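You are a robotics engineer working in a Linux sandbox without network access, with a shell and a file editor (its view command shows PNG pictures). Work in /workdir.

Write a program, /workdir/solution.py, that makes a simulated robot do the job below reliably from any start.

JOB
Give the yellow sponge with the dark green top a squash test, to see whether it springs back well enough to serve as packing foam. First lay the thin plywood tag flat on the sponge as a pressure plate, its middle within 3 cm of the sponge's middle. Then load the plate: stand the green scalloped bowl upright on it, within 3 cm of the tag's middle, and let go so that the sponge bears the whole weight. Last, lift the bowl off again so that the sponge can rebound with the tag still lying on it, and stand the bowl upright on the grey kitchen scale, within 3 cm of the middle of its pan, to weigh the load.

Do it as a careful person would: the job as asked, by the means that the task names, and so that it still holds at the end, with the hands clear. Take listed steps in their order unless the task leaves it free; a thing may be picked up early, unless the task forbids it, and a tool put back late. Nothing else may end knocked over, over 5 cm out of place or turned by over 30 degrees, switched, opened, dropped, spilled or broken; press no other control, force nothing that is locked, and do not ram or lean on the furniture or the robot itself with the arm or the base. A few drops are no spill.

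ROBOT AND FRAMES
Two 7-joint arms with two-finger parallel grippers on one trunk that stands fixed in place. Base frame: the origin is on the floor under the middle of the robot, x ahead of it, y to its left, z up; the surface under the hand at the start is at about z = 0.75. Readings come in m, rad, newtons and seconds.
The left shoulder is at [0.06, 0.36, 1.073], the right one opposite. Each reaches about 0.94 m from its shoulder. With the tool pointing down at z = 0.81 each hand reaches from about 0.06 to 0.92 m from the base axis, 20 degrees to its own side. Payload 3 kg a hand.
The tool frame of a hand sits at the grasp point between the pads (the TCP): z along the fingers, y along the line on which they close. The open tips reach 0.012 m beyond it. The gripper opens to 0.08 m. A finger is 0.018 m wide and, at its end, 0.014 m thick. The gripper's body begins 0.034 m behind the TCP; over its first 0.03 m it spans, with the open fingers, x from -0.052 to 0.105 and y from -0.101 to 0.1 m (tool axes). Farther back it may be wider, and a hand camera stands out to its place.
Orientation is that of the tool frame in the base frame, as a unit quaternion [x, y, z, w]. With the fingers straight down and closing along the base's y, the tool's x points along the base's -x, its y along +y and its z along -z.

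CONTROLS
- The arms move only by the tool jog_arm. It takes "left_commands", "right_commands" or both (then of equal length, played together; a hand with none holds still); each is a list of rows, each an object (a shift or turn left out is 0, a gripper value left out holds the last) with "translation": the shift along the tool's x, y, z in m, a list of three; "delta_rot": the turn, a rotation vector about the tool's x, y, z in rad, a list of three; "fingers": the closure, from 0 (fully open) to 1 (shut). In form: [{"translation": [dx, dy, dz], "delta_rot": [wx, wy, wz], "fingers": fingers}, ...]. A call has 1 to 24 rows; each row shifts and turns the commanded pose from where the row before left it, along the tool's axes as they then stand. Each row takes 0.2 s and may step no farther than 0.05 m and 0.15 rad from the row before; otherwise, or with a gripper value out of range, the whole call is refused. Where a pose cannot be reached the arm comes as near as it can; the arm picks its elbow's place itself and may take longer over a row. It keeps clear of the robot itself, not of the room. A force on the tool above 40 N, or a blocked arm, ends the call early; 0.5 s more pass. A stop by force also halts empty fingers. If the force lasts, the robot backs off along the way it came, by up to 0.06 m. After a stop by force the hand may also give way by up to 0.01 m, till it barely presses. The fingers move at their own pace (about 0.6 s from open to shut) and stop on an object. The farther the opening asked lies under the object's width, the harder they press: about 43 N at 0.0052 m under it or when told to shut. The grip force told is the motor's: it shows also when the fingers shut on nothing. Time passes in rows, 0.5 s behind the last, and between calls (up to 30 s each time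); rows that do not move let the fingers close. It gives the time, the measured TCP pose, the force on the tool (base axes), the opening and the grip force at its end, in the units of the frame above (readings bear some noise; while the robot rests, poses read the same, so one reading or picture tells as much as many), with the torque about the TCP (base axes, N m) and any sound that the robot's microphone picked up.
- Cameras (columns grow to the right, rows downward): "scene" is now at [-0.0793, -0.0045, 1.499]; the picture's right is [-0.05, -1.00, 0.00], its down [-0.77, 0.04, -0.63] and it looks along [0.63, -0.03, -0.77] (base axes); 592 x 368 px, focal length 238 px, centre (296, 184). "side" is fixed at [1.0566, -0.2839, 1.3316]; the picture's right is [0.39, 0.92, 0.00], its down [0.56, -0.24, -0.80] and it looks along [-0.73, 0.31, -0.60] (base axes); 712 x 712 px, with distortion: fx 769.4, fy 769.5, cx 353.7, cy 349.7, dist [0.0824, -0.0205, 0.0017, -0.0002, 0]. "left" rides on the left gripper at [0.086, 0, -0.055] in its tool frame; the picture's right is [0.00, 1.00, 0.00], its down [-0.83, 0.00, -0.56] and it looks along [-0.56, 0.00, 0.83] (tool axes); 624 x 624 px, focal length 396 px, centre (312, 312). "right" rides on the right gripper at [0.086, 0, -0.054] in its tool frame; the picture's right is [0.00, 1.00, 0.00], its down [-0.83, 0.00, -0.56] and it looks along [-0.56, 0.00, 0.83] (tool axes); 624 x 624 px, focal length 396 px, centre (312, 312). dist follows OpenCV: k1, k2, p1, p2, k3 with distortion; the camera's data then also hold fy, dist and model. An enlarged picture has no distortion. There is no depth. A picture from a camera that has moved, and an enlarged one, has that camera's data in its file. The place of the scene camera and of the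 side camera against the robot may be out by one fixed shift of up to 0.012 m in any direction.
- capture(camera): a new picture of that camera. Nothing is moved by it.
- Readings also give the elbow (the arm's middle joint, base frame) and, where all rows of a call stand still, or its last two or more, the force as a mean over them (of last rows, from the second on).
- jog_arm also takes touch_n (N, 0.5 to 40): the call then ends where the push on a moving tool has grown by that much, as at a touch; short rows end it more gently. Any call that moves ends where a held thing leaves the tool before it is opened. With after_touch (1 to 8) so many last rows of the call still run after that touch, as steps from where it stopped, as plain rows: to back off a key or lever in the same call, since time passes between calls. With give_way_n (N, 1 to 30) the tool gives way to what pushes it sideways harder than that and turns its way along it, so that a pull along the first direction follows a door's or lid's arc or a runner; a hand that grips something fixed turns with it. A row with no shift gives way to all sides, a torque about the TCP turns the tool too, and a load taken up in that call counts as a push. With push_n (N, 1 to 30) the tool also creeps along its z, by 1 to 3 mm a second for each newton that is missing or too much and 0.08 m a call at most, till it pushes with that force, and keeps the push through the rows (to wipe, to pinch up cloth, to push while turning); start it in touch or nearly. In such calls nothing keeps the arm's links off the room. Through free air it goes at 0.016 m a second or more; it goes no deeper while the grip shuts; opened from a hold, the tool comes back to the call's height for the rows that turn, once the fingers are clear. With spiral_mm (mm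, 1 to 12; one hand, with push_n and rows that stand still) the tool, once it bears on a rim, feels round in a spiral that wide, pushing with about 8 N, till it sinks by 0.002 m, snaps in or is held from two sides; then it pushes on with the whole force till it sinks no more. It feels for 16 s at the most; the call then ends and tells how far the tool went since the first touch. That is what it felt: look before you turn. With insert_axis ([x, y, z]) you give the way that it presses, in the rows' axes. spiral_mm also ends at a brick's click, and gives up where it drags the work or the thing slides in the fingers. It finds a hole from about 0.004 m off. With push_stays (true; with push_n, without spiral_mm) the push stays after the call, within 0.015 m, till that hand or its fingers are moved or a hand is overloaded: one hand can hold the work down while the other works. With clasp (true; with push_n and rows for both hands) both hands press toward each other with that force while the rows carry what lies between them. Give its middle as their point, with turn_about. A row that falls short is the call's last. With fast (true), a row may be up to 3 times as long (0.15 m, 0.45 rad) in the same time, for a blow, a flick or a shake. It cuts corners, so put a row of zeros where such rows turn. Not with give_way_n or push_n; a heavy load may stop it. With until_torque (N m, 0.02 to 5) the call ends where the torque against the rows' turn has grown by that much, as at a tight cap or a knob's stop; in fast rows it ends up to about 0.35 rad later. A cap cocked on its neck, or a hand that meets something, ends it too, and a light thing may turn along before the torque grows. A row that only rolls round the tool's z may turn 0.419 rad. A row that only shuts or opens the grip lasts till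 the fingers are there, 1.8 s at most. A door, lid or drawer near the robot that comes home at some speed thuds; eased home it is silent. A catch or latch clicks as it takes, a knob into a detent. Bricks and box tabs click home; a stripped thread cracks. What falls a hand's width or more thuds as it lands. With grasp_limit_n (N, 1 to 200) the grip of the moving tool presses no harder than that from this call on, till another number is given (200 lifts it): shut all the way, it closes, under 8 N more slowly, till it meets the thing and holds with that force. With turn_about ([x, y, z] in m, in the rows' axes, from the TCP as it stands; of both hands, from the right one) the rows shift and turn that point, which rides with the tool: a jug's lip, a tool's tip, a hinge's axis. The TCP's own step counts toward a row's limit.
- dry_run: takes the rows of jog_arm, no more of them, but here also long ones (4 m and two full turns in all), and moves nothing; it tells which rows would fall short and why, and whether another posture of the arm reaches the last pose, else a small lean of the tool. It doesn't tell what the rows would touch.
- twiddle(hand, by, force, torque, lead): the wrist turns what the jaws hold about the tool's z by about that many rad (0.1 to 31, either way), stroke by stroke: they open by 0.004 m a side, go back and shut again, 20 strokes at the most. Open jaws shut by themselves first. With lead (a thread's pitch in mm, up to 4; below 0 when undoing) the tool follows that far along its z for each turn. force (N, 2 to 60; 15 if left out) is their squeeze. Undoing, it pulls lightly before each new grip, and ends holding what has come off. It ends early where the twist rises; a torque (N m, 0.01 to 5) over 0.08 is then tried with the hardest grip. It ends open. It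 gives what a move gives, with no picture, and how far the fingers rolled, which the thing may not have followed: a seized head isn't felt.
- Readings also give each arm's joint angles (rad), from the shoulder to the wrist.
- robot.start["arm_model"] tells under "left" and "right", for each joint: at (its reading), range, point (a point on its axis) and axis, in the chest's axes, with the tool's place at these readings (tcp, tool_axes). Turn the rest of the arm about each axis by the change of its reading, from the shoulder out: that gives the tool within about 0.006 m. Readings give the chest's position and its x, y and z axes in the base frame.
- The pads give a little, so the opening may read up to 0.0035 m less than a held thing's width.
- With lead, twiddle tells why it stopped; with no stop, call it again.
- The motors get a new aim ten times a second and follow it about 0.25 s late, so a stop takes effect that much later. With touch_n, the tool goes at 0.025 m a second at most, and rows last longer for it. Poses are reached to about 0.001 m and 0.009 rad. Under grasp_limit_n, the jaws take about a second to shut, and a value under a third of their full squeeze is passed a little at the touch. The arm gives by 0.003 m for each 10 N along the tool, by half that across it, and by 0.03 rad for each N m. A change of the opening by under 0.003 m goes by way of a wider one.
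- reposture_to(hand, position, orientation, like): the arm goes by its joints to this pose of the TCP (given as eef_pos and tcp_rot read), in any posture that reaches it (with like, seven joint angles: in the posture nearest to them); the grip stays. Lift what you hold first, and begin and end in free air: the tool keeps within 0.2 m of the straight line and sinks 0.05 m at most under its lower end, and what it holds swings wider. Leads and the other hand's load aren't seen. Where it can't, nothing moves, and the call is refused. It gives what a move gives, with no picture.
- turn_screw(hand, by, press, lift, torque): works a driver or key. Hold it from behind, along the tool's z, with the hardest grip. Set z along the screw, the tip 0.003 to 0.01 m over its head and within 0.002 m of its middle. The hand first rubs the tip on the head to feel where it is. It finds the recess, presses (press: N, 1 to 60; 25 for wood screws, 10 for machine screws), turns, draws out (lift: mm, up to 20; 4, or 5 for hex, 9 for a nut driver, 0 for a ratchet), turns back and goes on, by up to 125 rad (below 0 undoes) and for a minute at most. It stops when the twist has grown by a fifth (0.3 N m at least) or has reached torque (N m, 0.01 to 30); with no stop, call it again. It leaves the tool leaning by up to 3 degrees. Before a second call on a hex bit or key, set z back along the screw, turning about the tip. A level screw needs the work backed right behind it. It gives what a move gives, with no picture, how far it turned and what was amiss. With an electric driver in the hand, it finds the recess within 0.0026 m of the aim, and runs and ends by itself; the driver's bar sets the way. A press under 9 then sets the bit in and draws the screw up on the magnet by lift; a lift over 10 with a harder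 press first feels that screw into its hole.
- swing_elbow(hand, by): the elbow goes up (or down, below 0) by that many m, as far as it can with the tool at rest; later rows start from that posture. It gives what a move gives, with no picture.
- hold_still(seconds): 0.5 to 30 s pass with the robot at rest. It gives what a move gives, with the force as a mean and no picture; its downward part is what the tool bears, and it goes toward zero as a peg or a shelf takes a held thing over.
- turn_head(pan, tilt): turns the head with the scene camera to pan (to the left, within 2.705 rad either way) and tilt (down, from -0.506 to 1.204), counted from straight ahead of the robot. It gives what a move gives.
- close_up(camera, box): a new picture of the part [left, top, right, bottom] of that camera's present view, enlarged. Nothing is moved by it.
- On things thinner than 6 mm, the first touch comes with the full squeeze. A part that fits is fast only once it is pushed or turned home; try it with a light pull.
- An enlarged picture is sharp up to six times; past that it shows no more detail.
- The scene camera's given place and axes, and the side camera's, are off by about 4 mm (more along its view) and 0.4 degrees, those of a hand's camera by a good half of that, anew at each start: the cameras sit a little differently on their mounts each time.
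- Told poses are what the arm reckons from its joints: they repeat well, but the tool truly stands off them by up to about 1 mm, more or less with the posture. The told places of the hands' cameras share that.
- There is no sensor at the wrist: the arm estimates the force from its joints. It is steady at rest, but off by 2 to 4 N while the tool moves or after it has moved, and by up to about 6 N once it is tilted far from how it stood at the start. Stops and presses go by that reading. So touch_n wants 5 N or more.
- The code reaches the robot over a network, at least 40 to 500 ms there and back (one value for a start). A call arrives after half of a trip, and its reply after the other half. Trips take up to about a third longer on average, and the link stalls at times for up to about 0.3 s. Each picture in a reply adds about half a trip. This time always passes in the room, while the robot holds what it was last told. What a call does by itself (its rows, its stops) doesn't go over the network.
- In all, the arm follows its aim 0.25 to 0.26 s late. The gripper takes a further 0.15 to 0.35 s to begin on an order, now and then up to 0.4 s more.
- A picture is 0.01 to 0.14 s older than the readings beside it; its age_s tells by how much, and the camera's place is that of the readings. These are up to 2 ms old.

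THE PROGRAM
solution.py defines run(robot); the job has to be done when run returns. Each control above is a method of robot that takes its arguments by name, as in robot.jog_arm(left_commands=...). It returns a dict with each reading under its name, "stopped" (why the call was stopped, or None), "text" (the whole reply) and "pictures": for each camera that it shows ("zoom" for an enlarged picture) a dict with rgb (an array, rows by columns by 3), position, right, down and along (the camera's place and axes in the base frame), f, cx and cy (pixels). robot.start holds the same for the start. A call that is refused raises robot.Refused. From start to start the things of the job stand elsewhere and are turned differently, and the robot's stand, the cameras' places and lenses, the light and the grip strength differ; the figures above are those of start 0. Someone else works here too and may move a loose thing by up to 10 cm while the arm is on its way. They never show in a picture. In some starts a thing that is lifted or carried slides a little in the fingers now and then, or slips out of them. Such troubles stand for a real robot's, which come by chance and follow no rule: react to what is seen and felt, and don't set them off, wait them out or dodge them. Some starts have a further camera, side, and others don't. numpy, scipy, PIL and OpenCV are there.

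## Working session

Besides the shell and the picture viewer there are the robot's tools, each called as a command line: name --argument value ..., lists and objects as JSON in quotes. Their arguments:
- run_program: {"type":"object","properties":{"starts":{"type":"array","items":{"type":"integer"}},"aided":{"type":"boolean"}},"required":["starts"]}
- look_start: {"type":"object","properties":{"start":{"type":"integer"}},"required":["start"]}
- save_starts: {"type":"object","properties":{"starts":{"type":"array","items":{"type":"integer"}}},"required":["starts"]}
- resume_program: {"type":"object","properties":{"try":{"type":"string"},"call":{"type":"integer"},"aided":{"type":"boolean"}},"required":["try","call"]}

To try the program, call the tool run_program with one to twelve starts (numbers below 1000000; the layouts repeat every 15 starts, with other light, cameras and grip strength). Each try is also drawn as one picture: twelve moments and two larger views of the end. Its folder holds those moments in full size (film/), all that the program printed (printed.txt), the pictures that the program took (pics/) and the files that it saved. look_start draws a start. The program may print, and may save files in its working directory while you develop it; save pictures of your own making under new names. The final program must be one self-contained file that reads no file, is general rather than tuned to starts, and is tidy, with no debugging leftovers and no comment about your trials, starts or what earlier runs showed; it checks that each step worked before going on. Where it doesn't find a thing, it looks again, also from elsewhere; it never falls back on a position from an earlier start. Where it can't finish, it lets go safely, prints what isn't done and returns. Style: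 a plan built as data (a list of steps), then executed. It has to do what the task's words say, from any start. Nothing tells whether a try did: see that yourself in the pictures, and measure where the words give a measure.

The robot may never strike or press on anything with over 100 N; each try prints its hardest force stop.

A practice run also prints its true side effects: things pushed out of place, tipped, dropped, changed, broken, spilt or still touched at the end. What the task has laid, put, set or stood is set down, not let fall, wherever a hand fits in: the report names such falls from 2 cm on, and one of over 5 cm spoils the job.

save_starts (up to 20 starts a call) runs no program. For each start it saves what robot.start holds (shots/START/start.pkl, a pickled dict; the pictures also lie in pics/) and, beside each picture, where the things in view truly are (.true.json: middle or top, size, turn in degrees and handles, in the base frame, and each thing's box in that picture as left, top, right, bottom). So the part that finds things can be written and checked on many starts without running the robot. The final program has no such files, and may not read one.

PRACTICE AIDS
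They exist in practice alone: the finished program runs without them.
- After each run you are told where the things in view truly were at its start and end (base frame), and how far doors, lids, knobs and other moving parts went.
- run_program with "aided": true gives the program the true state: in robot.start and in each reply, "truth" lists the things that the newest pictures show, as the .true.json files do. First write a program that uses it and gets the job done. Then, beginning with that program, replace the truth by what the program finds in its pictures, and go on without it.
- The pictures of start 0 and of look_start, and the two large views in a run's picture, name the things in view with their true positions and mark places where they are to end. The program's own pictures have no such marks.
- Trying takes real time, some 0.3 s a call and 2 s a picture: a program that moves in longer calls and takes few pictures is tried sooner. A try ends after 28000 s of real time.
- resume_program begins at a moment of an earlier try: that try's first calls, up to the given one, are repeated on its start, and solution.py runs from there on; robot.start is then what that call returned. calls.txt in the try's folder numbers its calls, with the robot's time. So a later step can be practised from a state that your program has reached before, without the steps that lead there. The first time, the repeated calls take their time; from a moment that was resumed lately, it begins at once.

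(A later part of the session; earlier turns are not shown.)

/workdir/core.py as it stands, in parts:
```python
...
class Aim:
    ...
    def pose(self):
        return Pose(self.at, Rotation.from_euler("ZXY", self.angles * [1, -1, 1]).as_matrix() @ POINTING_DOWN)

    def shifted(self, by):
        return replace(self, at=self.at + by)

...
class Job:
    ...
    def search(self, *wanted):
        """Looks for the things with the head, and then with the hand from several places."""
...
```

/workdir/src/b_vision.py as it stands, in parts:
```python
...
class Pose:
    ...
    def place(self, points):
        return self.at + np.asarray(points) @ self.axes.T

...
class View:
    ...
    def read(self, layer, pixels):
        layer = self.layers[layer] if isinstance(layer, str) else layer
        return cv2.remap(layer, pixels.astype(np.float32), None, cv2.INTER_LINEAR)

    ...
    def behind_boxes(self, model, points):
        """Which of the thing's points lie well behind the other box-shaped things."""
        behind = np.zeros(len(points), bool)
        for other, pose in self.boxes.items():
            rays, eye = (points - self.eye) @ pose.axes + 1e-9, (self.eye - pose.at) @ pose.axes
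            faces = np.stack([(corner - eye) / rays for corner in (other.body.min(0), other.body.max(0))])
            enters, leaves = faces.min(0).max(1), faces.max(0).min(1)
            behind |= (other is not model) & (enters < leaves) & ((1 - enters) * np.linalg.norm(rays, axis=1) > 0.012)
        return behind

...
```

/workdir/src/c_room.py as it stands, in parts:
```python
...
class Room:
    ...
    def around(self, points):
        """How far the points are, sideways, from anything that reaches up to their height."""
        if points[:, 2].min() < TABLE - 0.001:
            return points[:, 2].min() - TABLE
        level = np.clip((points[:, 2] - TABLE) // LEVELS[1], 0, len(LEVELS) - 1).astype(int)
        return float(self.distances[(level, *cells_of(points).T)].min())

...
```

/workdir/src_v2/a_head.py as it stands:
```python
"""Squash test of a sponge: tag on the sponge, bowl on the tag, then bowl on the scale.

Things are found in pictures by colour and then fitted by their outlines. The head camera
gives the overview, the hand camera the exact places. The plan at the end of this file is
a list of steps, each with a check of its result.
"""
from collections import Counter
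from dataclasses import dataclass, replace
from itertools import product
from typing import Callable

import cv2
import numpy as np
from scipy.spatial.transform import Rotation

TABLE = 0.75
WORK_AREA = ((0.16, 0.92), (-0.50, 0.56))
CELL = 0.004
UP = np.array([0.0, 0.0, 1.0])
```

View /workdir/runs/018_start20/film.png

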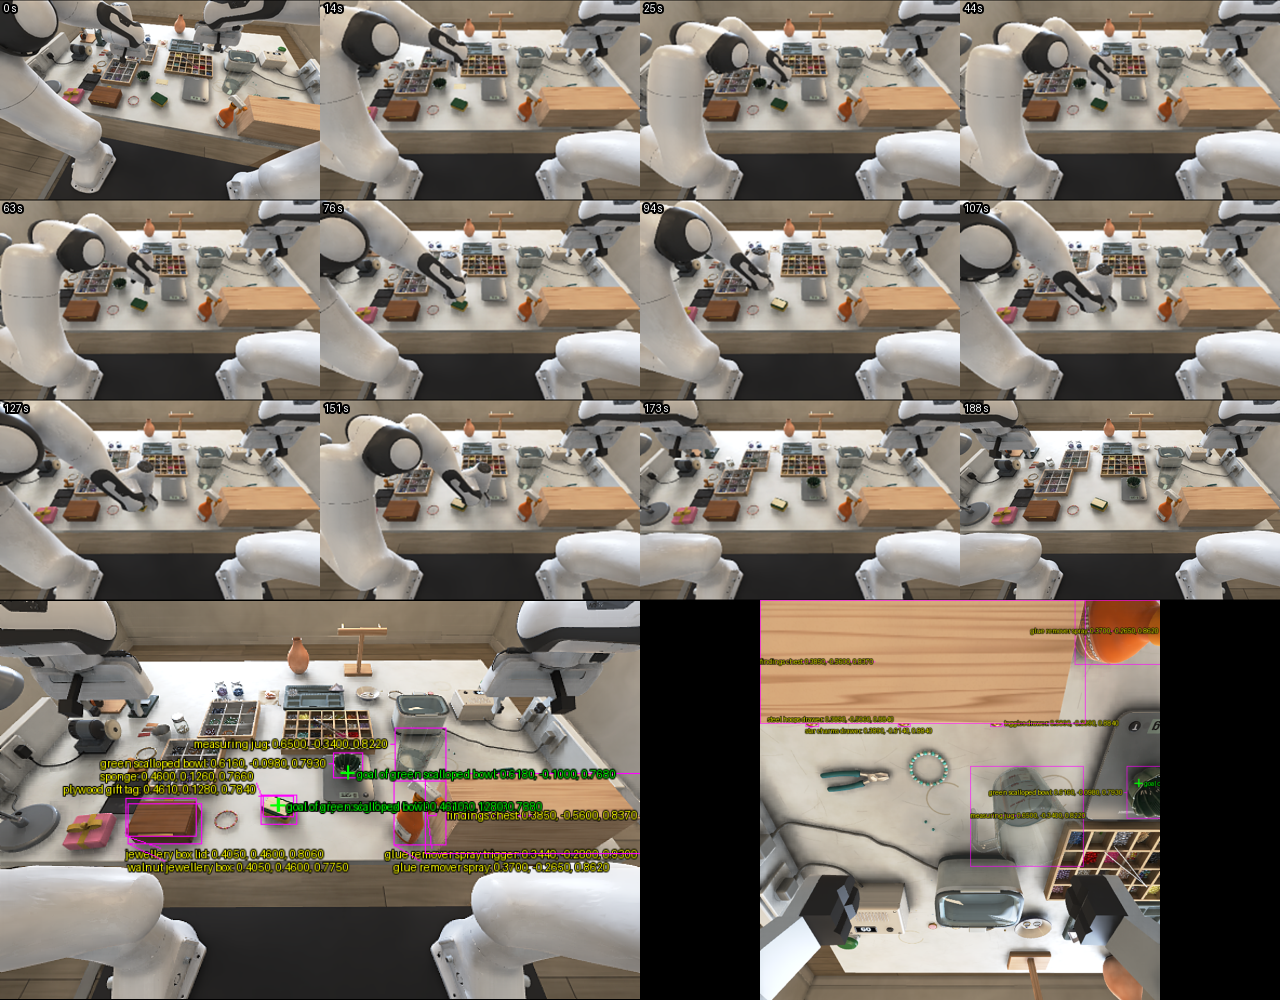

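```bash
cd /workdir && sed -n 420,800p solution.py
```

```text
            heights = np.maximum(heights, patch)
        self.low_things = cv2.dilate(heights * (heights < TALL / 2), disc(7))
        self.distances = np.ones((len(LEVELS), *heights.shape), np.float32)
        for index, level in enumerate(LEVELS):
            taken = (heights > max(level - 0.002, 0.005)).astype(np.uint8)
            outside, inside = (cv2.distanceTransform(part, cv2.DIST_L2, 3) for part in (1 - taken, taken))
            self.distances[index] = np.minimum((outside - inside - 0.5) * CELL, 1.0)

    def around(self, points):
        """How far the points are, sideways, from anything that reaches up to their height."""
        if points[:, 2].min() < TABLE - 0.001:
            return points[:, 2].min() - TABLE
        level = np.clip((points[:, 2] - TABLE) // LEVELS[1], 0, len(LEVELS) - 1).astype(int)
        return float(self.distances[(level, *cells_of(points).T)].min())

    def from_tall(self, points):
        return float(self.distances[(-1, *cells_of(points).T)].min())

    def squeeze(self, start, goal):
        """How much nearer than is wanted the hand comes to something tall between two aims."""
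        hand = hand_points(OPEN)
        rooms = [self.from_tall(aim.pose.place(hand)) for aim in [start] + start.way_to(goal, 0.04, 0.3)]
        return max(0.0, min(0.015, rooms[0], rooms[-1]) - min(rooms))

    def over_table(self, points):
        return bool(self.table[tuple(cells_of(points).T)].all())

    def top_under(self, points):
        return TABLE + float(self.low_things[tuple(cells_of(points).T)].max())


def hand_points(gap):
    """Points on the outside of the hand, in its tool frame."""
    def sheet(xs, ys, z):
        return [(x, y, z) for x in np.linspace(*xs) for y in np.linspace(*ys)]

    points = (sheet((-0.03, 0.03, 4), (-0.101, 0.101, 13), -0.036)
              + sheet((-0.052, 0.105, 10), (-0.026, 0.026, 4), -0.034)
              + sheet((-0.055, 0.055, 5), (-0.055, 0.055, 5), -0.10))
    for side in (-1, 1):
        for z, thickness in ((0.012, 0.014), (-0.005, 0.018), (-0.02, 0.026)):
            points += sheet((-0.009, 0.009, 2), (side * gap / 2, side * (gap / 2 + thickness), 2), z)
    return np.array(points)


# ---------------------------------------------------------------- the arms

class Setback(Exception):
    """Something didn't go as meant; the step can be tried again."""


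POINTING_DOWN = np.diag([-1.0, 1.0, -1.0])
TIP = 0.012
OPEN = 0.08


@dataclass(frozen=True, eq=False)
class Aim:
    """A pose of the tool: its heading, and its roll and pitch away from pointing straight down."""
    at: np.ndarray
    yaw: float
    roll: float = 0.0
    pitch: float = 0.0

    @staticmethod
    def of(pose, near):
        """The aim for this pose of the tool, with its heading within half a turn of `near`."""
        yaw, roll, pitch = Rotation.from_matrix(pose.axes @ POINTING_DOWN).as_euler("ZXY")
        return Aim(pose.at, near + (yaw - near + np.pi) % (2 * np.pi) - np.pi, -roll, pitch)

    @property
    def angles(self):
        return np.array([self.yaw, self.roll, self.pitch])

    @property
    def pose(self):
        return Pose(self.at, Rotation.from_euler("ZXY", self.angles * [1, -1, 1]).as_matrix() @ POINTING_DOWN)

    def shifted(self, by):
        return replace(self, at=self.at + by)

    def raised(self, by):
        return self.shifted(by * UP)

    def at_height(self, z):
        return self.raised(z - self.at[2])

    def backed(self, by):
        return self.shifted(-by * self.pose.axes[:, 2])

    def is_near(self, other):
        return apart(self.at, other.at) < 0.035 and np.abs(self.angles - other.angles).max() < 0.3

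    def way_to(self, goal, step, turn):
        """Evenly spaced aims up to the goal."""
        shift, swing = goal.at - self.at, goal.angles - self.angles
        count = max(1, int(np.ceil(max(np.linalg.norm(shift) / step, np.linalg.norm(swing) / turn))))
        return [Aim(self.at + shift * share, *(self.angles + swing * share))
                for share in np.arange(1, count + 1) / count]


class Arm:
    """One arm. `readings` is shared by both arms and always holds the newest ones."""
    YAW_RANGE = 2.5

    def __init__(self, robot, readings, side):
        self.robot, self.readings, self.side = robot, readings, side
        self.sign = 1 if side == "left" else -1
        self.shoulder = np.array([0.06, 0.36 * self.sign])
        self.rest = Aim(np.array([0.46, 0.44 * self.sign, TABLE + 0.38]), 0.0)
        self.unreached = []

    @property
    def gap(self):
        return self.readings[self.side + "_finger_gap"]

    @property
    def aim(self):
        at = np.array(self.readings[self.side + "_eef_pos"])
        axes = Rotation.from_quat(self.readings[self.side + "_tcp_rot"]).as_matrix()
        return Aim.of(Pose(at, axes), self.easy_yaw(at))

    def easy_yaw(self, at):
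        """The heading at which the wrist is in the middle of its range."""
        x, y = at[:2] - self.shoulder
        return np.arctan2(y, x) - self.sign * np.pi / 4

    def yaws(self, at, start, step):
        """The headings start + n * step that the wrist allows at this place."""
        easy = self.easy_yaw(at)
        first, last = ((easy + way * self.YAW_RANGE - start) / step for way in (-1, 1))
        return start + step * np.arange(np.ceil(first), np.floor(last) + 1)

    def strain(self, aim):
        """Grows as the wrist twists, leans or nears the other arm, and where the arm fell short before."""
        stretch = apart(aim.backed(0.21).at, self.shoulder)
        to_other = apart(aim.backed(0.3).at, self.shoulder * [1, -1])
        return ((aim.yaw - self.easy_yaw(aim.at)) ** 2 / 8 + 10 * (aim.roll ** 2 + aim.pitch ** 2)
                + 20 * max(0.0, stretch - 0.72) + 40 * max(0.0, 0.3 - to_other)
                + 5 * sum(aim.is_near(other) for other in self.unreached))

    def rows(self, aims, step, turn):
        way = [self.aim]
        for aim in aims:
            way += way[-1].way_to(aim, step, turn)
        poses = [aim.pose for aim in way]
        return [{"translation": ((after.at - before.at) @ before.axes).tolist(),
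                 "delta_rot": Rotation.from_matrix(before.axes.T @ after.axes).as_rotvec().tolist()}
                for before, after in zip(poses, poses[1:])]

    def jog(self, rows, **options):
        """Plays the rows; returns why they were stopped, or None."""
        for first in range(0, len(rows), 24):
            self.readings.update(self.robot.jog_arm(**{self.side + "_commands": rows[first:first + 24]},
                                                    **options))
            if self.readings["stopped"]:
                return self.readings["stopped"]
        return None

    def move(self, *aims, step=0.04, gap=None):
        """Goes through the aims in free air and makes sure of arriving."""
        rows = self.rows(aims, step, 0.14)
        if gap is not None:
            rows[0]["fingers"] = 1 - gap / OPEN
        stopped = self.jog(rows)
        if not stopped and np.linalg.norm(self.aim.at - aims[-1].at) > 0.004:
            stopped = self.jog(self.rows(aims[-1:], step, 0.14))
        if stopped:
            raise Setback(stopped)
        if np.linalg.norm(self.aim.at - aims[-1].at) > 0.008 or not self.aim.is_near(aims[-1]):
            self.unreached.append(aims[-1])
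            raise Setback("the hand fell short of its aim")

    def feel(self, aim, step):
        """Goes slowly toward the aim; returns whether something was touched on the way."""
        return bool(self.jog(self.rows([aim], step, 0.05), touch_n=5))

    def land(self, aim):
        """Like `feel`, onto a hard surface at about the aim's height."""
        return self.feel(aim.raised(0.003), 0.003) or self.feel(aim.raised(-0.005), 0.0005)

    def set_gap(self, gap, **options):
        self.jog([{"fingers": 1 - gap / OPEN}], **options)

    def reaches(self, *aims):
        reply = self.robot.dry_run(**{self.side + "_commands": self.rows(aims, 0.5, 1.5)})
        return "every row is in reach" in reply["text"]

    def park(self):
        here = self.aim
        if np.linalg.norm(here.at - self.rest.at) > 0.01:
            self.move(here.at_height(max(here.at[2], TRANSIT + 0.03)), self.rest)


# ---------------------------------------------------------------- the job

TRANSIT = TABLE + TALL + 0.03
HOVER = 0.13
NEAR = 0.05
TOLERANCE = 0.018
STRAY = 0.135
RESTS_ON = {SCALE: (), SPONGE: (), TAG: (SPONGE, SCALE), BOWL: (TAG, SPONGE, SCALE)}
BASES = {SCALE: (TABLE,), SPONGE: (TABLE,),
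         TAG: (TABLE, TABLE + SCALE.height, TABLE + SPONGE.height),
         BOWL: (TABLE, TABLE + SCALE.height, TABLE + SPONGE.height + TAG.height)}


@dataclass(frozen=True)
class Hold:
    """A way to hold a thing: the TCP's offset from it along the hand's heading, and the grip.

    The fingers go deeper by `sink` where the thing leans and so leaves room under it.
    """
    offset: tuple
    roll: float
    opening: float
    force: float
    gaps: tuple
    sink: float = 0.0
    drawback: float = 0.0

    def aim(self, pose, yaw):
        """Where the tool has to be for the thing at this pose, which may lean."""
        lean = Rotation.from_rotvec(np.cross(UP, pose.axes[:, 2]) / np.sinc(pose.tilt / np.pi)).as_matrix()
        tool = Aim(Pose.level(0, 0, 0, yaw).place(self.offset), yaw, self.roll).pose
        return Aim.of(Pose(pose.at + lean @ tool.at, lean @ tool.axes), yaw).backed(-self.sink * pose.leans)

    def origin(self, aim):
        """Where the held thing is when the tool is at this aim."""
        return Pose.level(*Pose.level(*aim.at, aim.yaw).place(-np.array(self.offset)), aim.yaw)

    def grips(self, gap):
        return self.gaps[0] < gap < self.gaps[1]


HOLDS = {
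    TAG: [Hold((shift, 0, TIP + 0.0006), 0.0, opening, 25, (0.042, 0.051),
               sink=0.003, drawback=40 * abs(shift) + (opening < 0.07))
          for opening in (0.072, 0.06) for shift in (0, -0.012, 0.012, -0.024, 0.024)],
    BOWL: [Hold((0, side * 0.043, 0.043), side * 0.21, 0.036, 200, (0.0012, 0.012)) for side in (1, -1)],
}


@dataclass(frozen=True)
class Stance:
    """The hand at a thing's place: its aim, the room around it, and how awkward that is."""
    aim: Aim
    yaw: float
    room: float
    cost: float


@dataclass(frozen=True)
class Move:
    """How a thing is taken and put down."""
    model: Model
    hold: Hold
    take: Stance
    put: Stance


@dataclass(frozen=True)
class Stroke:
    """A level way of the fingertips, the shift that it gives the tag, and the headings for the hand."""
    start: np.ndarray
    way: np.ndarray
    shift: np.ndarray
    yaws: np.ndarray


class Job:
    """The robot, what it knows of the things, and what it can do with them."""

    def __init__(self, robot):
        self.robot = robot
        self.readings = dict(robot.start)
        self.arms = [Arm(robot, self.readings, side) for side in ("left", "right")]
        self.places, self.sure_places = {}, {}
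        self.clutter = np.zeros(GRID.shape[:2], np.float32)
        self.load = None
        self.touch_offset = 0.0
        self.failed_grips = 0

    # ------------------------------------------------------------ looking

    def beneath(self, model, at):
        """The things that this one would rest on at this place."""
        return [base for base, pose in self.places.items() if base in RESTS_ON[model]
                and (np.abs((at - pose.at) @ pose.axes)[:2] < base.body.max(0)[:2]).all()]

    def ground(self, model, at):
        return max([TABLE] + [self.places[base].at[2] + base.height for base in self.beneath(model, at)])

    def region(self, model):
        """Where the thing can be: near its last sure place, or else anywhere between the clutter."""
        if model in self.sure_places:
            return (np.linalg.norm(GRID - self.sure_places[model].at[:2], axis=2) < STRAY) & (self.clutter >= 0)
        return np.abs(self.clutter) < TALL / 2

    def note(self, model, pose, sure=True):
        self.places[model] = pose
        if sure:
            self.sure_places[model] = pose

    def locate(self, view, model, wanted=True):
        """Looks for the thing in the view and notes its place; returns whether it was seen.

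        A thing that isn't wanted is searched for only if its last place is in view.
        Far from that place, only a clear fit counts.
        """
        last, leeway = self.places.get(model), STRAY if wanted else 0.02
        view.boxes = {box: self.places[box] for box in (SPONGE, SCALE) if box in self.places}
        matches = view.find(model, BASES[model], self.region(model), last, wanted or view.shows(last.at))
        match = next((match for match in matches
                      if match.clear or last is None or apart(match.pose.at, last.at) < leeway), None)
        if match is None:
            return False
        fitted = match.pose
        distance = np.linalg.norm(fitted.at - view.eye)

        def misfit(pose):
            lowest = pose.place(model.body)[:, 2].min()
            unsupported = not leans and abs(self.ground(model, pose.at) - lowest) > 0.005
            return abs(pose.at[2] - fitted.at[2]) + 0.08 * distance * unsupported

        leans = distance < 0.3 and match.in_view > 0.6 and fitted.leans
        rest = view.prop if leans else view.settle
        self.note(model, min((rest(model, fitted, base) for base in BASES[model]), key=misfit), match.clear)
        return True

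    def look(self, *wanted):
        """Looks with the hand camera; returns whether all the wanted things were seen."""
        view = View(self.robot.capture(camera=self.arm.side)["pictures"][self.arm.side])
        view.hide_fingers(self.arm.aim.pose, self.arm.gap)
        hidden = []
        if self.load:
            held = self.load.model
            view.hide(self.load.hold.origin(self.arm.aim).place(held.body * [1.1, 1.05, 1] - 0.002 * UP), 4)
            hidden.append(held)
        if BOWL in self.places and BOWL not in hidden:
            hidden += self.beneath(BOWL, self.places[BOWL].at)
        seen = {model for model in RESTS_ON
                if (model in wanted or model in self.places and model not in hidden)
                and self.locate(view, model, model in wanted)}
        return seen.issuperset(wanted)

    def overview(self):
        """The table as the head sees it, with the arms out of the way."""
        self.clear_hands()
        self.readings.update(self.robot.turn_head(pan=0.0, tilt=0.9))
        picture = self.robot.capture(camera="scene")["pictures"]["scene"]
        corners = View(picture).pixels(np.array([[x, y, TABLE] for x in (0.22, 0.85) for y in (-0.45, 0.45)]))
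        box = np.clip([corners.min(0), corners.max(0)], 0, picture["rgb"].shape[1::-1])
        zoom = self.robot.close_up(camera="scene", box=box.astype(int).ravel().tolist())
        return View(zoom["pictures"]["zoom"])

    def search(self, *wanted):
        """Looks for the things with the head, and then with the hand from several places."""
        view = self.overview()
        missing = [model for model in wanted if not self.locate(view, model)]
        for x, y, yaw in ((0.50, 0.15, 0.0), (0.50, -0.12, -0.6), (0.38, 0.0, -1.6), (0.62, 0.05, -1.6)):
            if missing:
                self.travel(Aim(np.array([x, self.arm.sign * y, TRANSIT]), self.arm.sign * yaw, pitch=0.3), OPEN)
                missing = [model for model in missing if not self.look(model)]
        for model in missing:
            self.sure_places.pop(model, None)
        if missing:
            raise Setback("can't see the " + ", the ".join(model.name for model in missing))
        return view

    def survey(self, *things):
        self.clutter = clutter_heights(self.search(*things), self.places)

    def knows(self, *things):
        return all(model in self.places for model in things)

    def spot_on(self, base):
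        """Where a thing's underside belongs on this base."""
        pose = self.places[base]
        return Pose.level(*pose.place([MIDDLE_TO_PAN if base is SCALE else 0, 0, base.height]), pose.yaw)
```

```bash
cd /workdir && sed -n 800,1180p solution.py; cat runs/018_start20/printed.txt; ls runs/018_start20 runs/018_start20/pics
```

```text
        return Pose.level(*pose.place([MIDDLE_TO_PAN if base is SCALE else 0, 0, base.height]), pose.yaw)

    def rests_on(self, model, base):
        pose, spot = self.places[model], self.spot_on(base).at
        return not pose.leans and apart(pose.at, spot) < TOLERANCE and abs(pose.at[2] - spot[2]) < 0.008

    # ------------------------------------------------------------ choosing grips and ways

    def room_without(self, *models):
        return Room(self.clutter, {model: pose for model, pose in self.places.items() if model not in models})

    def room_for(self, model, pose):
        """The room around the thing at this pose; what lies wholly under it is not in the hand's way."""
        under = [other for other, place in self.places.items()
                 if max((place.place(other.body) - pose.at) @ pose.axes[:, 2]) < 0.006]
        return self.room_without(model, *under, *self.beneath(model, pose.at))

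    def moves(self, arm, model, pose, spot):
        """The ways for this arm to take the thing at the pose and put it at the spot, the best first."""
        now = arm.aim
        room, room_at_spot = self.room_for(model, pose), self.room_for(model, spot)
        take_step, put_step = (np.pi / 12, np.pi / 12) if model.round else (np.pi, np.pi / 4)

        def stances(hold, space, place, step):
            hand = hand_points(hold.opening)
            for yaw in arm.yaws(place.at, 0 if model.round else place.yaw, step):
                aim = hold.aim(place, yaw)
                free = min(space.around(aim.pose.place(hand)),
                           space.from_tall(aim.backed(HOVER).pose.place(hand)) + 0.01)
                cramped = 150 * max(0.0, 0.03 - free) + 20 * (free < 0.004)
                askew = 0 if model.round else abs(np.sin(yaw - place.yaw))
                yield Stance(aim, yaw, free, cramped + 1.5 * askew + arm.strain(aim))

        def cost(move):
            take, put = move.take, move.put
            effort = 0.5 * abs(put.yaw - take.yaw) + 0.3 * abs(take.yaw - now.yaw) + abs(take.aim.roll - now.roll)
            return take.cost + put.cost + move.hold.drawback + effort

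        moves = [Move(model, hold, take, put) for hold in HOLDS[model] for take, put in
                 product(stances(hold, room, pose, take_step), stances(hold, room_at_spot, spot, put_step))]
        return sorted(sorted(moves, key=cost)[:20],
                      key=lambda move: cost(move) + 300 * room.squeeze(move.take.aim, move.put.aim))

    def choose(self, model, pose, spot):
        """The best way within reach; changes to the other arm where the present one has none."""
        for arm in sorted(self.arms, key=lambda arm: arm is not self.arm):
            for move in self.moves(arm, model, pose, spot)[:8]:
                take, put = move.take.aim, move.put.aim
                if arm.reaches(take.backed(HOVER), take, put, put.backed(HOVER)):
                    if arm is not self.arm:
                        self.arm.park()
                        self.arm = arm
                    return move
        self.failed_grips += 1
        self.search(model)
        raise Setback(f"no arm reaches both the {model.name} and its place")

    def travel(self, goal, gap):
        """Takes the empty hand to a raised aim, over the top of the clutter where that is in the way."""
        here = self.arm.aim
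        if here.is_near(goal):
            self.arm.move(goal, gap=gap)
        elif here.at[2] < TRANSIT - 0.01 and self.room_without().squeeze(here, goal) < 0.004:
            self.arm.move(here.at_height(max(here.at[2], goal.at[2])), goal, gap=gap)
        else:
            self.arm.move(here.at_height(max(here.at[2], TRANSIT)), goal.at_height(TRANSIT), goal, gap=gap)

    # ------------------------------------------------------------ getting the tag into the open

    def tag_is_caught(self, spot):
        """Whether the tag lies on the table, or leans, with too little room for the hand."""
        pose = self.places[TAG]
        return ((pose.leans or pose.at[2] < TABLE + 0.005)
                and self.moves(self.arm, TAG, pose, spot)[0].take.room < 0.004 + 0.008 * self.failed_grips)

    def slides(self, pose):
        """Strokes that drag the flat tag under the fingertips."""
        at = np.r_[pose.at[:2], TABLE + TAG.height + TIP]
        for length, heading in product((0.025, 0.04, 0.06, 0.08), np.radians(np.arange(0, 360, 30))):
            shift = Pose.level(0, 0, 0, heading).place([length, 0, 0])
            yield Stroke(at, shift, shift, self.arm.yaws(at, pose.yaw, np.pi / 6))

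    def pushes(self, pose):
        """Strokes that push the leaning tag along what it leans on, so that it comes off the end."""
        heading = np.arctan2(pose.axes[1, 2], pose.axes[0, 2])
        downhill, across, _ = Pose.level(0, 0, 0, heading).axes.T
        corners = pose.place(TAG.body)
        height = max(TABLE + 0.004, corners[:, 2].max() - 0.04) + TIP
        for length, way in product((0.05, 0.075, 0.1), (across, -across)):
            at = np.r_[(pose.at + 0.009 * downhill + (min((corners - pose.at) @ way) - 0.028) * way)[:2], height]
            yield Stroke(at, (length + 0.014) * way, length * way, self.arm.yaws(at, heading, np.pi / 2))

    def best_stroke(self, strokes):
        """The stroke that takes the tag to the freest place, and the hand's aim at its start."""
        pose, room = self.places[TAG], self.room_without(TAG)
        hold, shut = HOLDS[TAG][0], hand_points(0.0)
        opened, options = hand_points(hold.opening), []
        for stroke in strokes:
            way = [Pose.level(*(pose.at + share * stroke.shift)[:2], TABLE, pose.yaw) for share in (0.5, 1)]
            if not room.over_table(way[-1].place(TAG.body)):
                continue
            for_tag = np.mean([min(0.012, room.around(step.place(TAG.body))) for step in way])
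            for_grip = max(room.around(hold.aim(way[-1], yaw).pose.place(opened))
                           for yaw in self.arm.yaws(way[-1].at, pose.yaw, np.pi))
            for start in (Aim(stroke.start, yaw) for yaw in stroke.yaws):
                for_hand = min(room.around(start.shifted(share * stroke.way).pose.place(shut)) for share in (0, 0.5, 1))
                if pose.leans and for_hand < -0.001:
                    continue
                merit = 3 * for_tag + min(for_grip, 0.025) + 2 * min(for_hand, 0.02)
                effort = (0.1 * np.linalg.norm(stroke.shift) + 0.008 * self.arm.strain(start)
                          + 0.001 * abs(start.yaw - self.arm.aim.yaw))
                options.append((merit - effort, stroke, start))
        if not options:
            self.failed_grips = 0
            raise Setback("there is no room to move the tag")
        return max(options, key=lambda option: option[0])[1:]

    def free_tag(self):
        """Moves the tag into the open with the shut fingertips."""
        before = self.places[TAG]
        stroke, start = self.best_stroke(self.pushes(before) if before.leans else self.slides(before))
        self.travel(start.raised(HOVER), 0.0)
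        self.arm.move(start.raised(0.055))
        if before.leans:
            if not self.arm.feel(start, 0.004):
                self.arm.feel(start.shifted(stroke.way), 0.004)
        elif not self.look(TAG) or apart(self.places[TAG].at, before.at) > 0.012:
            raise Setback("the tag has moved")
        else:
            self.arm.move(start.raised(0.02))
            if not self.arm.land(start):
                raise Setback("the fingertips didn't meet the tag")
            self.arm.jog(self.arm.rows([self.arm.aim.shifted(stroke.way)], 0.004, 0.1), push_n=7)
        self.note(TAG, Pose.level(*(before.at + stroke.shift)[:2], TABLE, before.yaw))
        self.failed_grips = 0
        self.draw_back()

    # ------------------------------------------------------------ taking and putting

    def approach(self, model, spot):
        """Brings the open hand over the thing and chooses the grip from what is seen there."""
        move = self.choose(model, self.places[model].levelled(), spot)
        for _ in range(5):
            self.travel(move.take.aim.backed(HOVER), move.hold.opening)
            if not self.look(model):
                self.search(model)
                raise Setback(f"the {model.name} wasn't where it had been")
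            caught = model is TAG and self.tag_is_caught(spot)
            if caught:
                self.free_tag()
            move = self.choose(model, self.places[model], spot)
            if not caught and self.arm.aim.is_near(move.take.aim.backed(HOVER)):
                return move
        raise Setback(f"the {model.name} offers no grip")

    def take(self, move):
        """Closes the fingers on the thing, once a look from close by agrees on its place."""
        model, hold, before = move.model, move.hold, self.places[move.model]
        self.arm.move(move.take.aim.backed(HOVER - 0.02), move.take.aim.backed(NEAR), gap=hold.opening)
        if not self.look(model) or np.linalg.norm(self.places[model].at - before.at) > 0.009:
            raise Setback(f"the {model.name} has moved")
        pose = self.places[model]
        reach = self.reach_down if model is TAG and not pose.leans else self.reach_astride
        if reach(hold.aim(pose, move.take.yaw)):
            self.arm.set_gap(0.0, grasp_limit_n=hold.force)
        if not hold.grips(self.arm.gap):
            self.failed_grips += 1
            self.arm.set_gap(min(OPEN, max(hold.opening, self.arm.gap + 0.012)))
            raise Setback(f"the fingers didn't get hold of the {model.name}")
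        self.load, self.failed_grips = move, 0

    def reach_down(self, grip):
        """Brings the fingertips just clear of what the tag lies on; returns whether they got there."""
        self.arm.move(grip.raised(0.018), step=0.02)
        on_table = self.places[TAG].at[2] < TABLE + 0.005
        if self.arm.land(grip) if on_table else self.arm.feel(grip.raised(0.004), 0.004):
            height = self.arm.aim.at[2] - grip.at[2]
            if height > 0.004:
                return False
            self.touch_offset = height
        spare = 0.0003 if on_table else max(0.0, 0.0012 - 0.0006 * self.failed_grips)
        self.arm.move(grip.raised(self.touch_offset + spare), step=0.002)
        return True

    def reach_astride(self, grip):
        """Brings the fingers astride a rim or a leaning plate; returns whether they got there."""
        self.arm.move(grip.backed(0.028), step=0.02)
        return not self.arm.feel(grip, 0.004) or np.linalg.norm(self.arm.aim.at - grip.at) < 0.004

    def check_load(self):
        """Raises a setback, and notes where to look for the thing, if it has left the fingers."""
        model, hold = self.load.model, self.load.hold
        if not hold.grips(self.arm.gap) or "left the tool" in (self.readings["stopped"] or ""):
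            below = hold.origin(self.arm.aim)
            self.note(model, Pose.level(*below.at[:2], self.ground(model, below.at), below.yaw))
            self.load = None
            raise Setback(f"the {model.name} slipped out of the fingers")

    def carry(self, aim):
        try:
            self.arm.move(aim, step=0.025)
        finally:
            self.check_load()

    def carry_to(self, goal):
        """Carries the load to a raised aim, a little above whatever lies on the way."""
        model, hold, here = self.load.model, self.load.hold, self.arm.aim
        shadow = np.vstack([hold.origin(aim).place(model.body) for aim in [here] + here.way_to(goal, 0.02, 0.3)])
        height = max(here.at[2], self.room_without(model).top_under(shadow) + 0.022 + hold.offset[2])
        if height > here.at[2] + 0.002:
            self.carry(here.at_height(height))
        self.carry(goal.at_height(max(height, goal.at[2])))
        if height > goal.at[2] + 0.005:
            self.carry(goal)

    def bring_over(self, base):
        """Carries the load over the base, till a look from there agrees on the base's place."""
        for height in (0.055 if self.load.model is TAG else 0.04, 0.10, 0.10):
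            spot = self.spot_on(base)
            self.carry_to(self.load.hold.aim(spot, self.load.put.yaw).raised(height))
            if self.look(base) and apart(spot.at, self.spot_on(base).at) < 0.025:
                return
        self.set_aside()
        self.search(base)
        raise Setback(f"the {base.name} wasn't where it had been")

    def put(self, aim):
        """Lowers the load onto its base and lets go."""
        if self.load.model is TAG:
            self.carry(aim.raised(0.012))
            touched = self.arm.feel(aim.raised(self.touch_offset + 0.0015), 0.002)
            self.check_load()
            if touched:
                self.carry(self.arm.aim.raised(0.002))
        else:
            self.carry(aim.raised(0.025))
            self.lower_bowl(aim)
        self.let_go(aim)

    def lower_bowl(self, aim):
        """Lowers the bowl till it stands. A soft base may give way without being felt."""
        last = np.inf
        for _ in range(4):
            far = self.arm.aim.at[2] > aim.at[2] + 0.009
            touched = far and self.arm.feel(aim.raised(0.007), 0.003) or self.arm.feel(aim.raised(-0.004), 0.0015)
            self.check_load()
            height = self.arm.aim.at[2] - aim.at[2]
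            if not touched or height < 0.002 or last - height < 0.002:
                return
            last = height

    def let_go(self, aim):
        model, hold = self.load.model, self.load.hold
        self.arm.set_gap(0.06 if model is TAG else 0.032)
        self.note(model, hold.origin(aim))
        self.load = None
        self.draw_back()

    def draw_back(self):
        here = self.arm.aim
        distance = TABLE + HOVER + (0.07 if abs(here.roll) > 0.1 else 0.035) - here.at[2]
        if distance > 0.02:
            self.arm.move(here.backed(0.01), here.backed(0.03), here.backed(max(distance, 0.04)), step=0.025)

    def set_aside(self):
        """Puts the load down on a free part of the table, near where it was taken."""
        model, hold, taken = self.load.model, self.load.hold, self.load.take
        room, hand = self.room_without(model), hand_points(hold.opening)

        def merit(spot):
            aim = hold.aim(spot, taken.yaw)
            free = min(room.around(spot.place(model.body * [1, 1, 0])), room.around(aim.pose.place(hand)) + 0.03)
            return min(free, 0.06) - 0.1 * apart(aim.at, taken.aim.at) - 0.01 * self.arm.strain(aim)

        spots = [Pose.level(*at, TABLE, taken.yaw) for at in GRID[::6, ::6].reshape(-1, 2)
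                 if apart(at, taken.aim.at) < 0.25]
        spot = max(spots, key=lambda spot: (room.over_table(spot.place(1.5 * model.body)), merit(spot)))
        self.carry_to(hold.aim(spot, taken.yaw).raised(0.03))
        self.put(hold.aim(spot, taken.yaw))

    def set_down(self):
        """Lowers the load onto whatever is under it and lets go."""
        self.arm.feel(self.arm.aim.at_height(TABLE + self.load.hold.offset[2] - 0.003), 0.003)
        self.let_go(self.arm.aim)

    # ------------------------------------------------------------ the actions of the plan

    def transfer(self, model, base):
        """Takes the thing, puts it on the middle of the base and looks at the outcome."""
        move = self.approach(model, self.spot_on(base))
        self.take(move)
        self.bring_over(base)
        if base is TAG and not self.rests_on(TAG, SPONGE):
            raise Setback("the tag has left the middle of the sponge")
        self.put(move.hold.aim(self.spot_on(base), move.put.yaw))
        if not self.look(model):
            self.search(model)

    def leave_loaded(self, model, base):
        """Keeps the hand off while the base bears the thing, then sees that it still stands."""
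        self.readings.update(self.robot.hold_still(seconds=3))
        if not self.look(model):
            self.search(model)

    def inspect(self, model, base):
        """Looks at the thing and its base from above."""
        spot = self.spot_on(base)
        self.travel(self.moves(self.arm, model, spot, spot)[0].put.aim.backed(HOVER), OPEN)
        if not self.look(base, model):
            self.search(base, model)

    def clear_hands(self):
        for arm in self.arms:
            arm.park()

    def hands_clear(self):
        return self.load is None and all(arm.aim.at[2] > TRANSIT for arm in self.arms)


# ---------------------------------------------------------------- the plan

@dataclass(frozen=True)
class Step:
    """An action and the check of its result, both on `things`. It builds on the steps in `needs`."""
    title: str
    action: Callable
    check: Callable
    things: tuple = ()
    needs: tuple = ()
    tries: int = 4


FIND = Step("find the four things", Job.survey, Job.knows, (SCALE, SPONGE, TAG, BOWL))
LAY = Step("lay the tag on the sponge", Job.transfer, Job.rests_on, (TAG, SPONGE), tries=20)
LOAD = Step("stand the bowl on the tag", Job.transfer, Job.rests_on, (BOWL, TAG), (LAY,), tries=14)
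BEAR = Step("let the sponge bear the bowl", Job.leave_loaded, Job.rests_on, (BOWL, TAG), (LAY, LOAD))
WEIGH = Step("stand the bowl on the scale", Job.transfer, Job.rests_on, (BOWL, SCALE), tries=14)
INSPECT = Step("see that the tag still lies on the sponge", Job.inspect, Job.rests_on, (TAG, SPONGE), (LAY,))
CLEAR = Step("take the hands clear", Job.clear_hands, Job.hands_clear)
PLAN = [FIND, LAY, LOAD, BEAR, WEIGH, INSPECT, CLEAR]


def attempt(job, action, *things):
    """Runs an action; returns whether it came to its end."""
    try:
        action(job, *things)
        return True
    except (Setback, job.robot.Refused) as reason:
        print("setback:", reason)
        return False


def recover(job):
    """Puts down what the hand still holds and draws the hand back."""
    for way in (Job.set_aside, Job.set_down):
        if job.load:
            attempt(job, way)
    attempt(job, Job.draw_back)


def run(robot):
    job, tries, index = Job(robot), Counter(), 0
    while index < len(PLAN) and tries[index] < PLAN[index].tries:
        step = PLAN[index]
        tries[index] += 1
        if attempt(job, step.action, *step.things) and step.check(job, *step.things):
            print("done:", step.title)
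            index += 1
        else:
            recover(job)
            undone = [earlier for earlier in step.needs if not earlier.check(job, *earlier.things)]
            index = PLAN.index(undone[0]) if undone else index
    if index < len(PLAN):
        attempt(job, Job.clear_hands)
        print("not done:", "; ".join(step.title for step in PLAN[index:]
                                     if step is not CLEAR or not job.hands_clear()))
done: find the four things
setback: the tag slipped out of the fingers
done: lay the tag on the sponge
done: stand the bowl on the tag
done: let the sponge bear the bowl
setback: the bowl slipped out of the fingers
done: stand the bowl on the scale
done: see that the tag still lies on the sponge
done: take the hands clear
runs/018_start20:
calls.txt
film
film.png
pics
printed.txt
solution.py

runs/018_start20/pics:
000_left.json
000_left.png
000_right.json
000_right.png
000_scene.json
000_scene.png
000_side.json
000_side.png
005_scene.json
005_scene.png
006_zoom.json
006_zoom.png
010_left.json
010_left.png
014_left.json
014_left.png
024_left.json
024_left.png
028_left.json
028_left.png
041_left.json
041_left.png
044_left.json
044_left.png
055_left.json
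055_left.png
061_left.json
061_left.png
065_left.json
065_left.png
068_left.json
068_left.png
076_left.json
076_left.png
084_left.json
084_left.png
086_left.json
086_left.png
090_left.json
090_left.png
093_left.json
093_left.png
104_left.json
104_left.png
108_left.json
108_left.png
111_left.json
111_left.png
118_left.json
118_left.png
125_left.json
125_left.png
129_scene.json
129_scene.png
130_zoom.json
130_zoom.png
132_left.json
132_left.png
```

```bash
cd /workdir && cat mont.py | head -30; sed -n 76,135p runs/018_start20/calls.txt | cut -c1-200
```

```text
import sys,cv2,numpy as np,os
def mont(files,out,cols=3,w=600):
    ims=[]
    for f in files:
        im=cv2.imread(f); s=w/max(im.shape[:2]); im=cv2.resize(im,None,fx=s,fy=s,interpolation=cv2.INTER_AREA)
        o=np.zeros((w,w,3),np.uint8); o[:im.shape[0],:im.shape[1]]=im[:w,:w]
        cv2.putText(o,os.path.basename(f)[:-4],(5,20),0,.6,(0,0,255),2); ims.append(o)
    while len(ims)%cols: ims.append(np.zeros((w,w,3),np.uint8))
    cv2.imwrite(out,np.vstack([np.hstack(ims[j:j+cols]) for j in range(0,len(ims),cols)]))
if __name__=='__main__':
    mont(sys.argv[4:],sys.argv[1],int(sys.argv[2]),int(sys.argv[3]))
76 129.6 s jog_arm
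77 131.2 s jog_arm
78 132.4 s jog_arm
79 135.6 s jog_arm
80 137.5 s jog_arm
81 138.0 s dry_run
82 139.4 s jog_arm
83 139.9 s capture
84 141.0 s dry_run
85 142.8 s jog_arm
86 143.4 s capture
87 144.4 s dry_run
88 146.2 s jog_arm
89 146.6 s capture
90 148.9 s jog_arm
91 151.3 s jog_arm
92 153.0 s jog_arm
93 154.4 s jog_arm
94 156.6 s jog_arm
95 157.2 s capture
96 158.7 s jog_arm
97 161.0 s jog_arm
98 163.8 s jog_arm
99 165.3 s jog_arm
100 167.7 s jog_arm
101 168.1 s capture
102 173.5 s jog_arm
103 174.9 s turn_head
104 175.5 s capture
105 176.2 s close_up
106 182.1 s jog_arm
107 182.6 s capture
108 187.6 s jog_arm
```

```bash
cd /workdir && P=runs/018_start20/pics; python mont.py /tmp/m.png 4 320 $P/084_left.png $P/086_left.png $P/090_left.png $P/093_left.png $P/104_left.png $P/108_left.png $P/111_left.png $P/118_left.png $P/125_left.png $P/132_left.png
```

```text
(no output)
```

View /tmp/m.png

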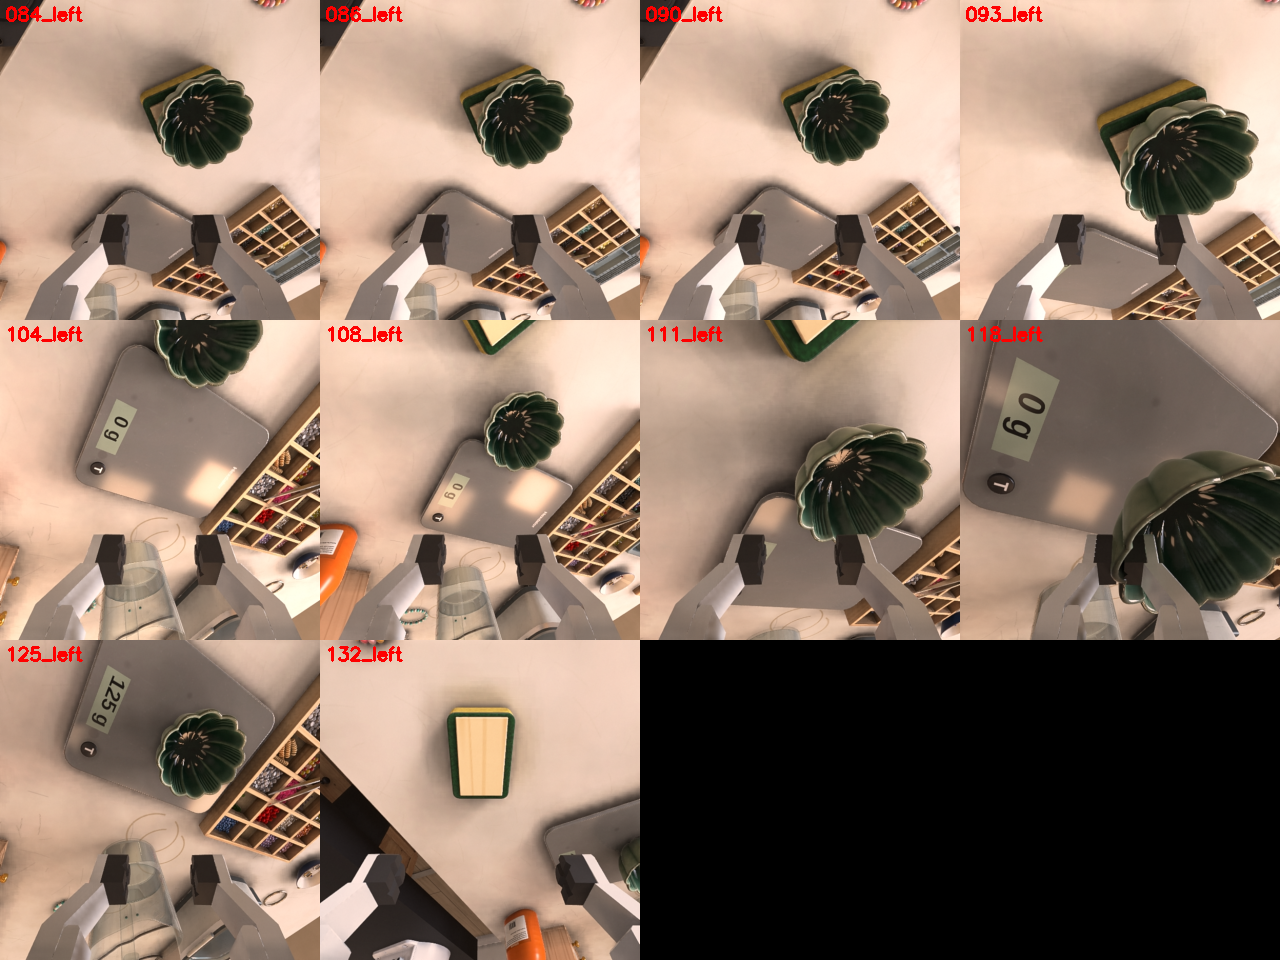

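```bash
cd /workdir && cat build.sh && python - <<'EOF'
import re
def sub(path, old, new):
    s=open(path).read(); assert s.count(old)==1,(path,old,s.count(old)); open(path,'w').write(s.replace(old,new))
sub('src/b_vision.py',
"""            behind |= (other is not model) & (enters < leaves) & ((1 - enters) * np.linalg.norm(rays, axis=1) > 0.012)
""",
"""            depth = (1 - enters) * np.linalg.norm(rays, axis=1)
            behind |= (other is not model) & (enters < leaves) & (depth > 0.012)
""")
sub('src/e_job.py',
"""                for_hand = min(room.around(start.shifted(share * stroke.way).pose.place(shut)) for share in (0, 0.5, 1))
""",
"""                for_hand = min(room.around(start.shifted(share * stroke.way).pose.place(shut))
                               for share in (0, 0.5, 1))
""")
EOF
tail -c 200 src/b_vision.py | cat -A | tail -3; head -3 src/c_room.py | cat -A; tail -3 src/a_head.py | cat -A; head -3 src/b_vision.py | cat -A
```

```text
#!/bin/sh
cd /workdir; cat src/*.py > core.py
.nudged(np.r_[0, 0, 0, start.axes[:, :2] @ tilt])$
                                for start in guesses + starts for tilt in model.tilts)$
        return sorted(matches, key=lambda match: -match.merit)$
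$
# ---------------------------------------------------------------- room for the hand$
$
CELL = 0.004$
UP = np.array([0.0, 0.0, 1.0])$
$
$
# ---------------------------------------------------------------- shapes of the things$
$
```

```bash
cd /workdir && sed -i '1s/^/\n/' src/c_room.py && ./build.sh && cp core.py solution.py && python - <<'EOF'
import ast,re,collections
src=open('/workdir/solution.py').read()
t=ast.parse(src)
print('long',[(i+1,len(l)) for i,l in enumerate(src.splitlines()) if len(l)>115])
names=collections.Counter(re.findall(r'[A-Za-z_][A-Za-z_0-9]*',src))
for n in ast.walk(t):
    if isinstance(n,(ast.FunctionDef,ast.ClassDef)) and names[n.name]<2: print('unused def',n.name)
    if isinstance(n,ast.Name) and isinstance(n.ctx,ast.Store) and names[n.id]<2: print('unused name',n.id,n.lineno)
    if isinstance(n,ast.alias) and names[n.asname or n.name]<2: print('unused import',n.name)
    if isinstance(n,ast.Attribute) and isinstance(n.ctx,ast.Store) and names[n.attr]<2: print('unused attr',n.attr)
for f in ast.walk(t):
    if isinstance(f,ast.FunctionDef):
        loads={n.id for n in ast.walk(f) if isinstance(n,ast.Name) and isinstance(n.ctx,ast.Load)}
        for n in ast.walk(f):
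            if isinstance(n,ast.Name) and isinstance(n.ctx,ast.Store) and n.id not in loads and n.id!='_': print('unused local',f.name,n.id)
        for a in f.args.args:
            if a.arg not in loads and a.arg!='self': print('unused arg',f.name,a.arg)
print([l for l in src.splitlines() if re.search(r'open\(|truth|pickle|imwrite|start \d|trial',l)])
EOF
grep -n -B3 '^# -----' solution.py | grep -c '^[0-9]*-$'; python -c "import solution; print([s.title for s in solution.PLAN])"
```

```text
long []
unused arg leave_loaded base
[]
12
['find the four things', 'lay the tag on the sponge', 'stand the bowl on the tag', 'let the sponge bear the bowl', 'stand the bowl on the scale', 'see that the tag still lies on the sponge', 'take the hands clear']
```

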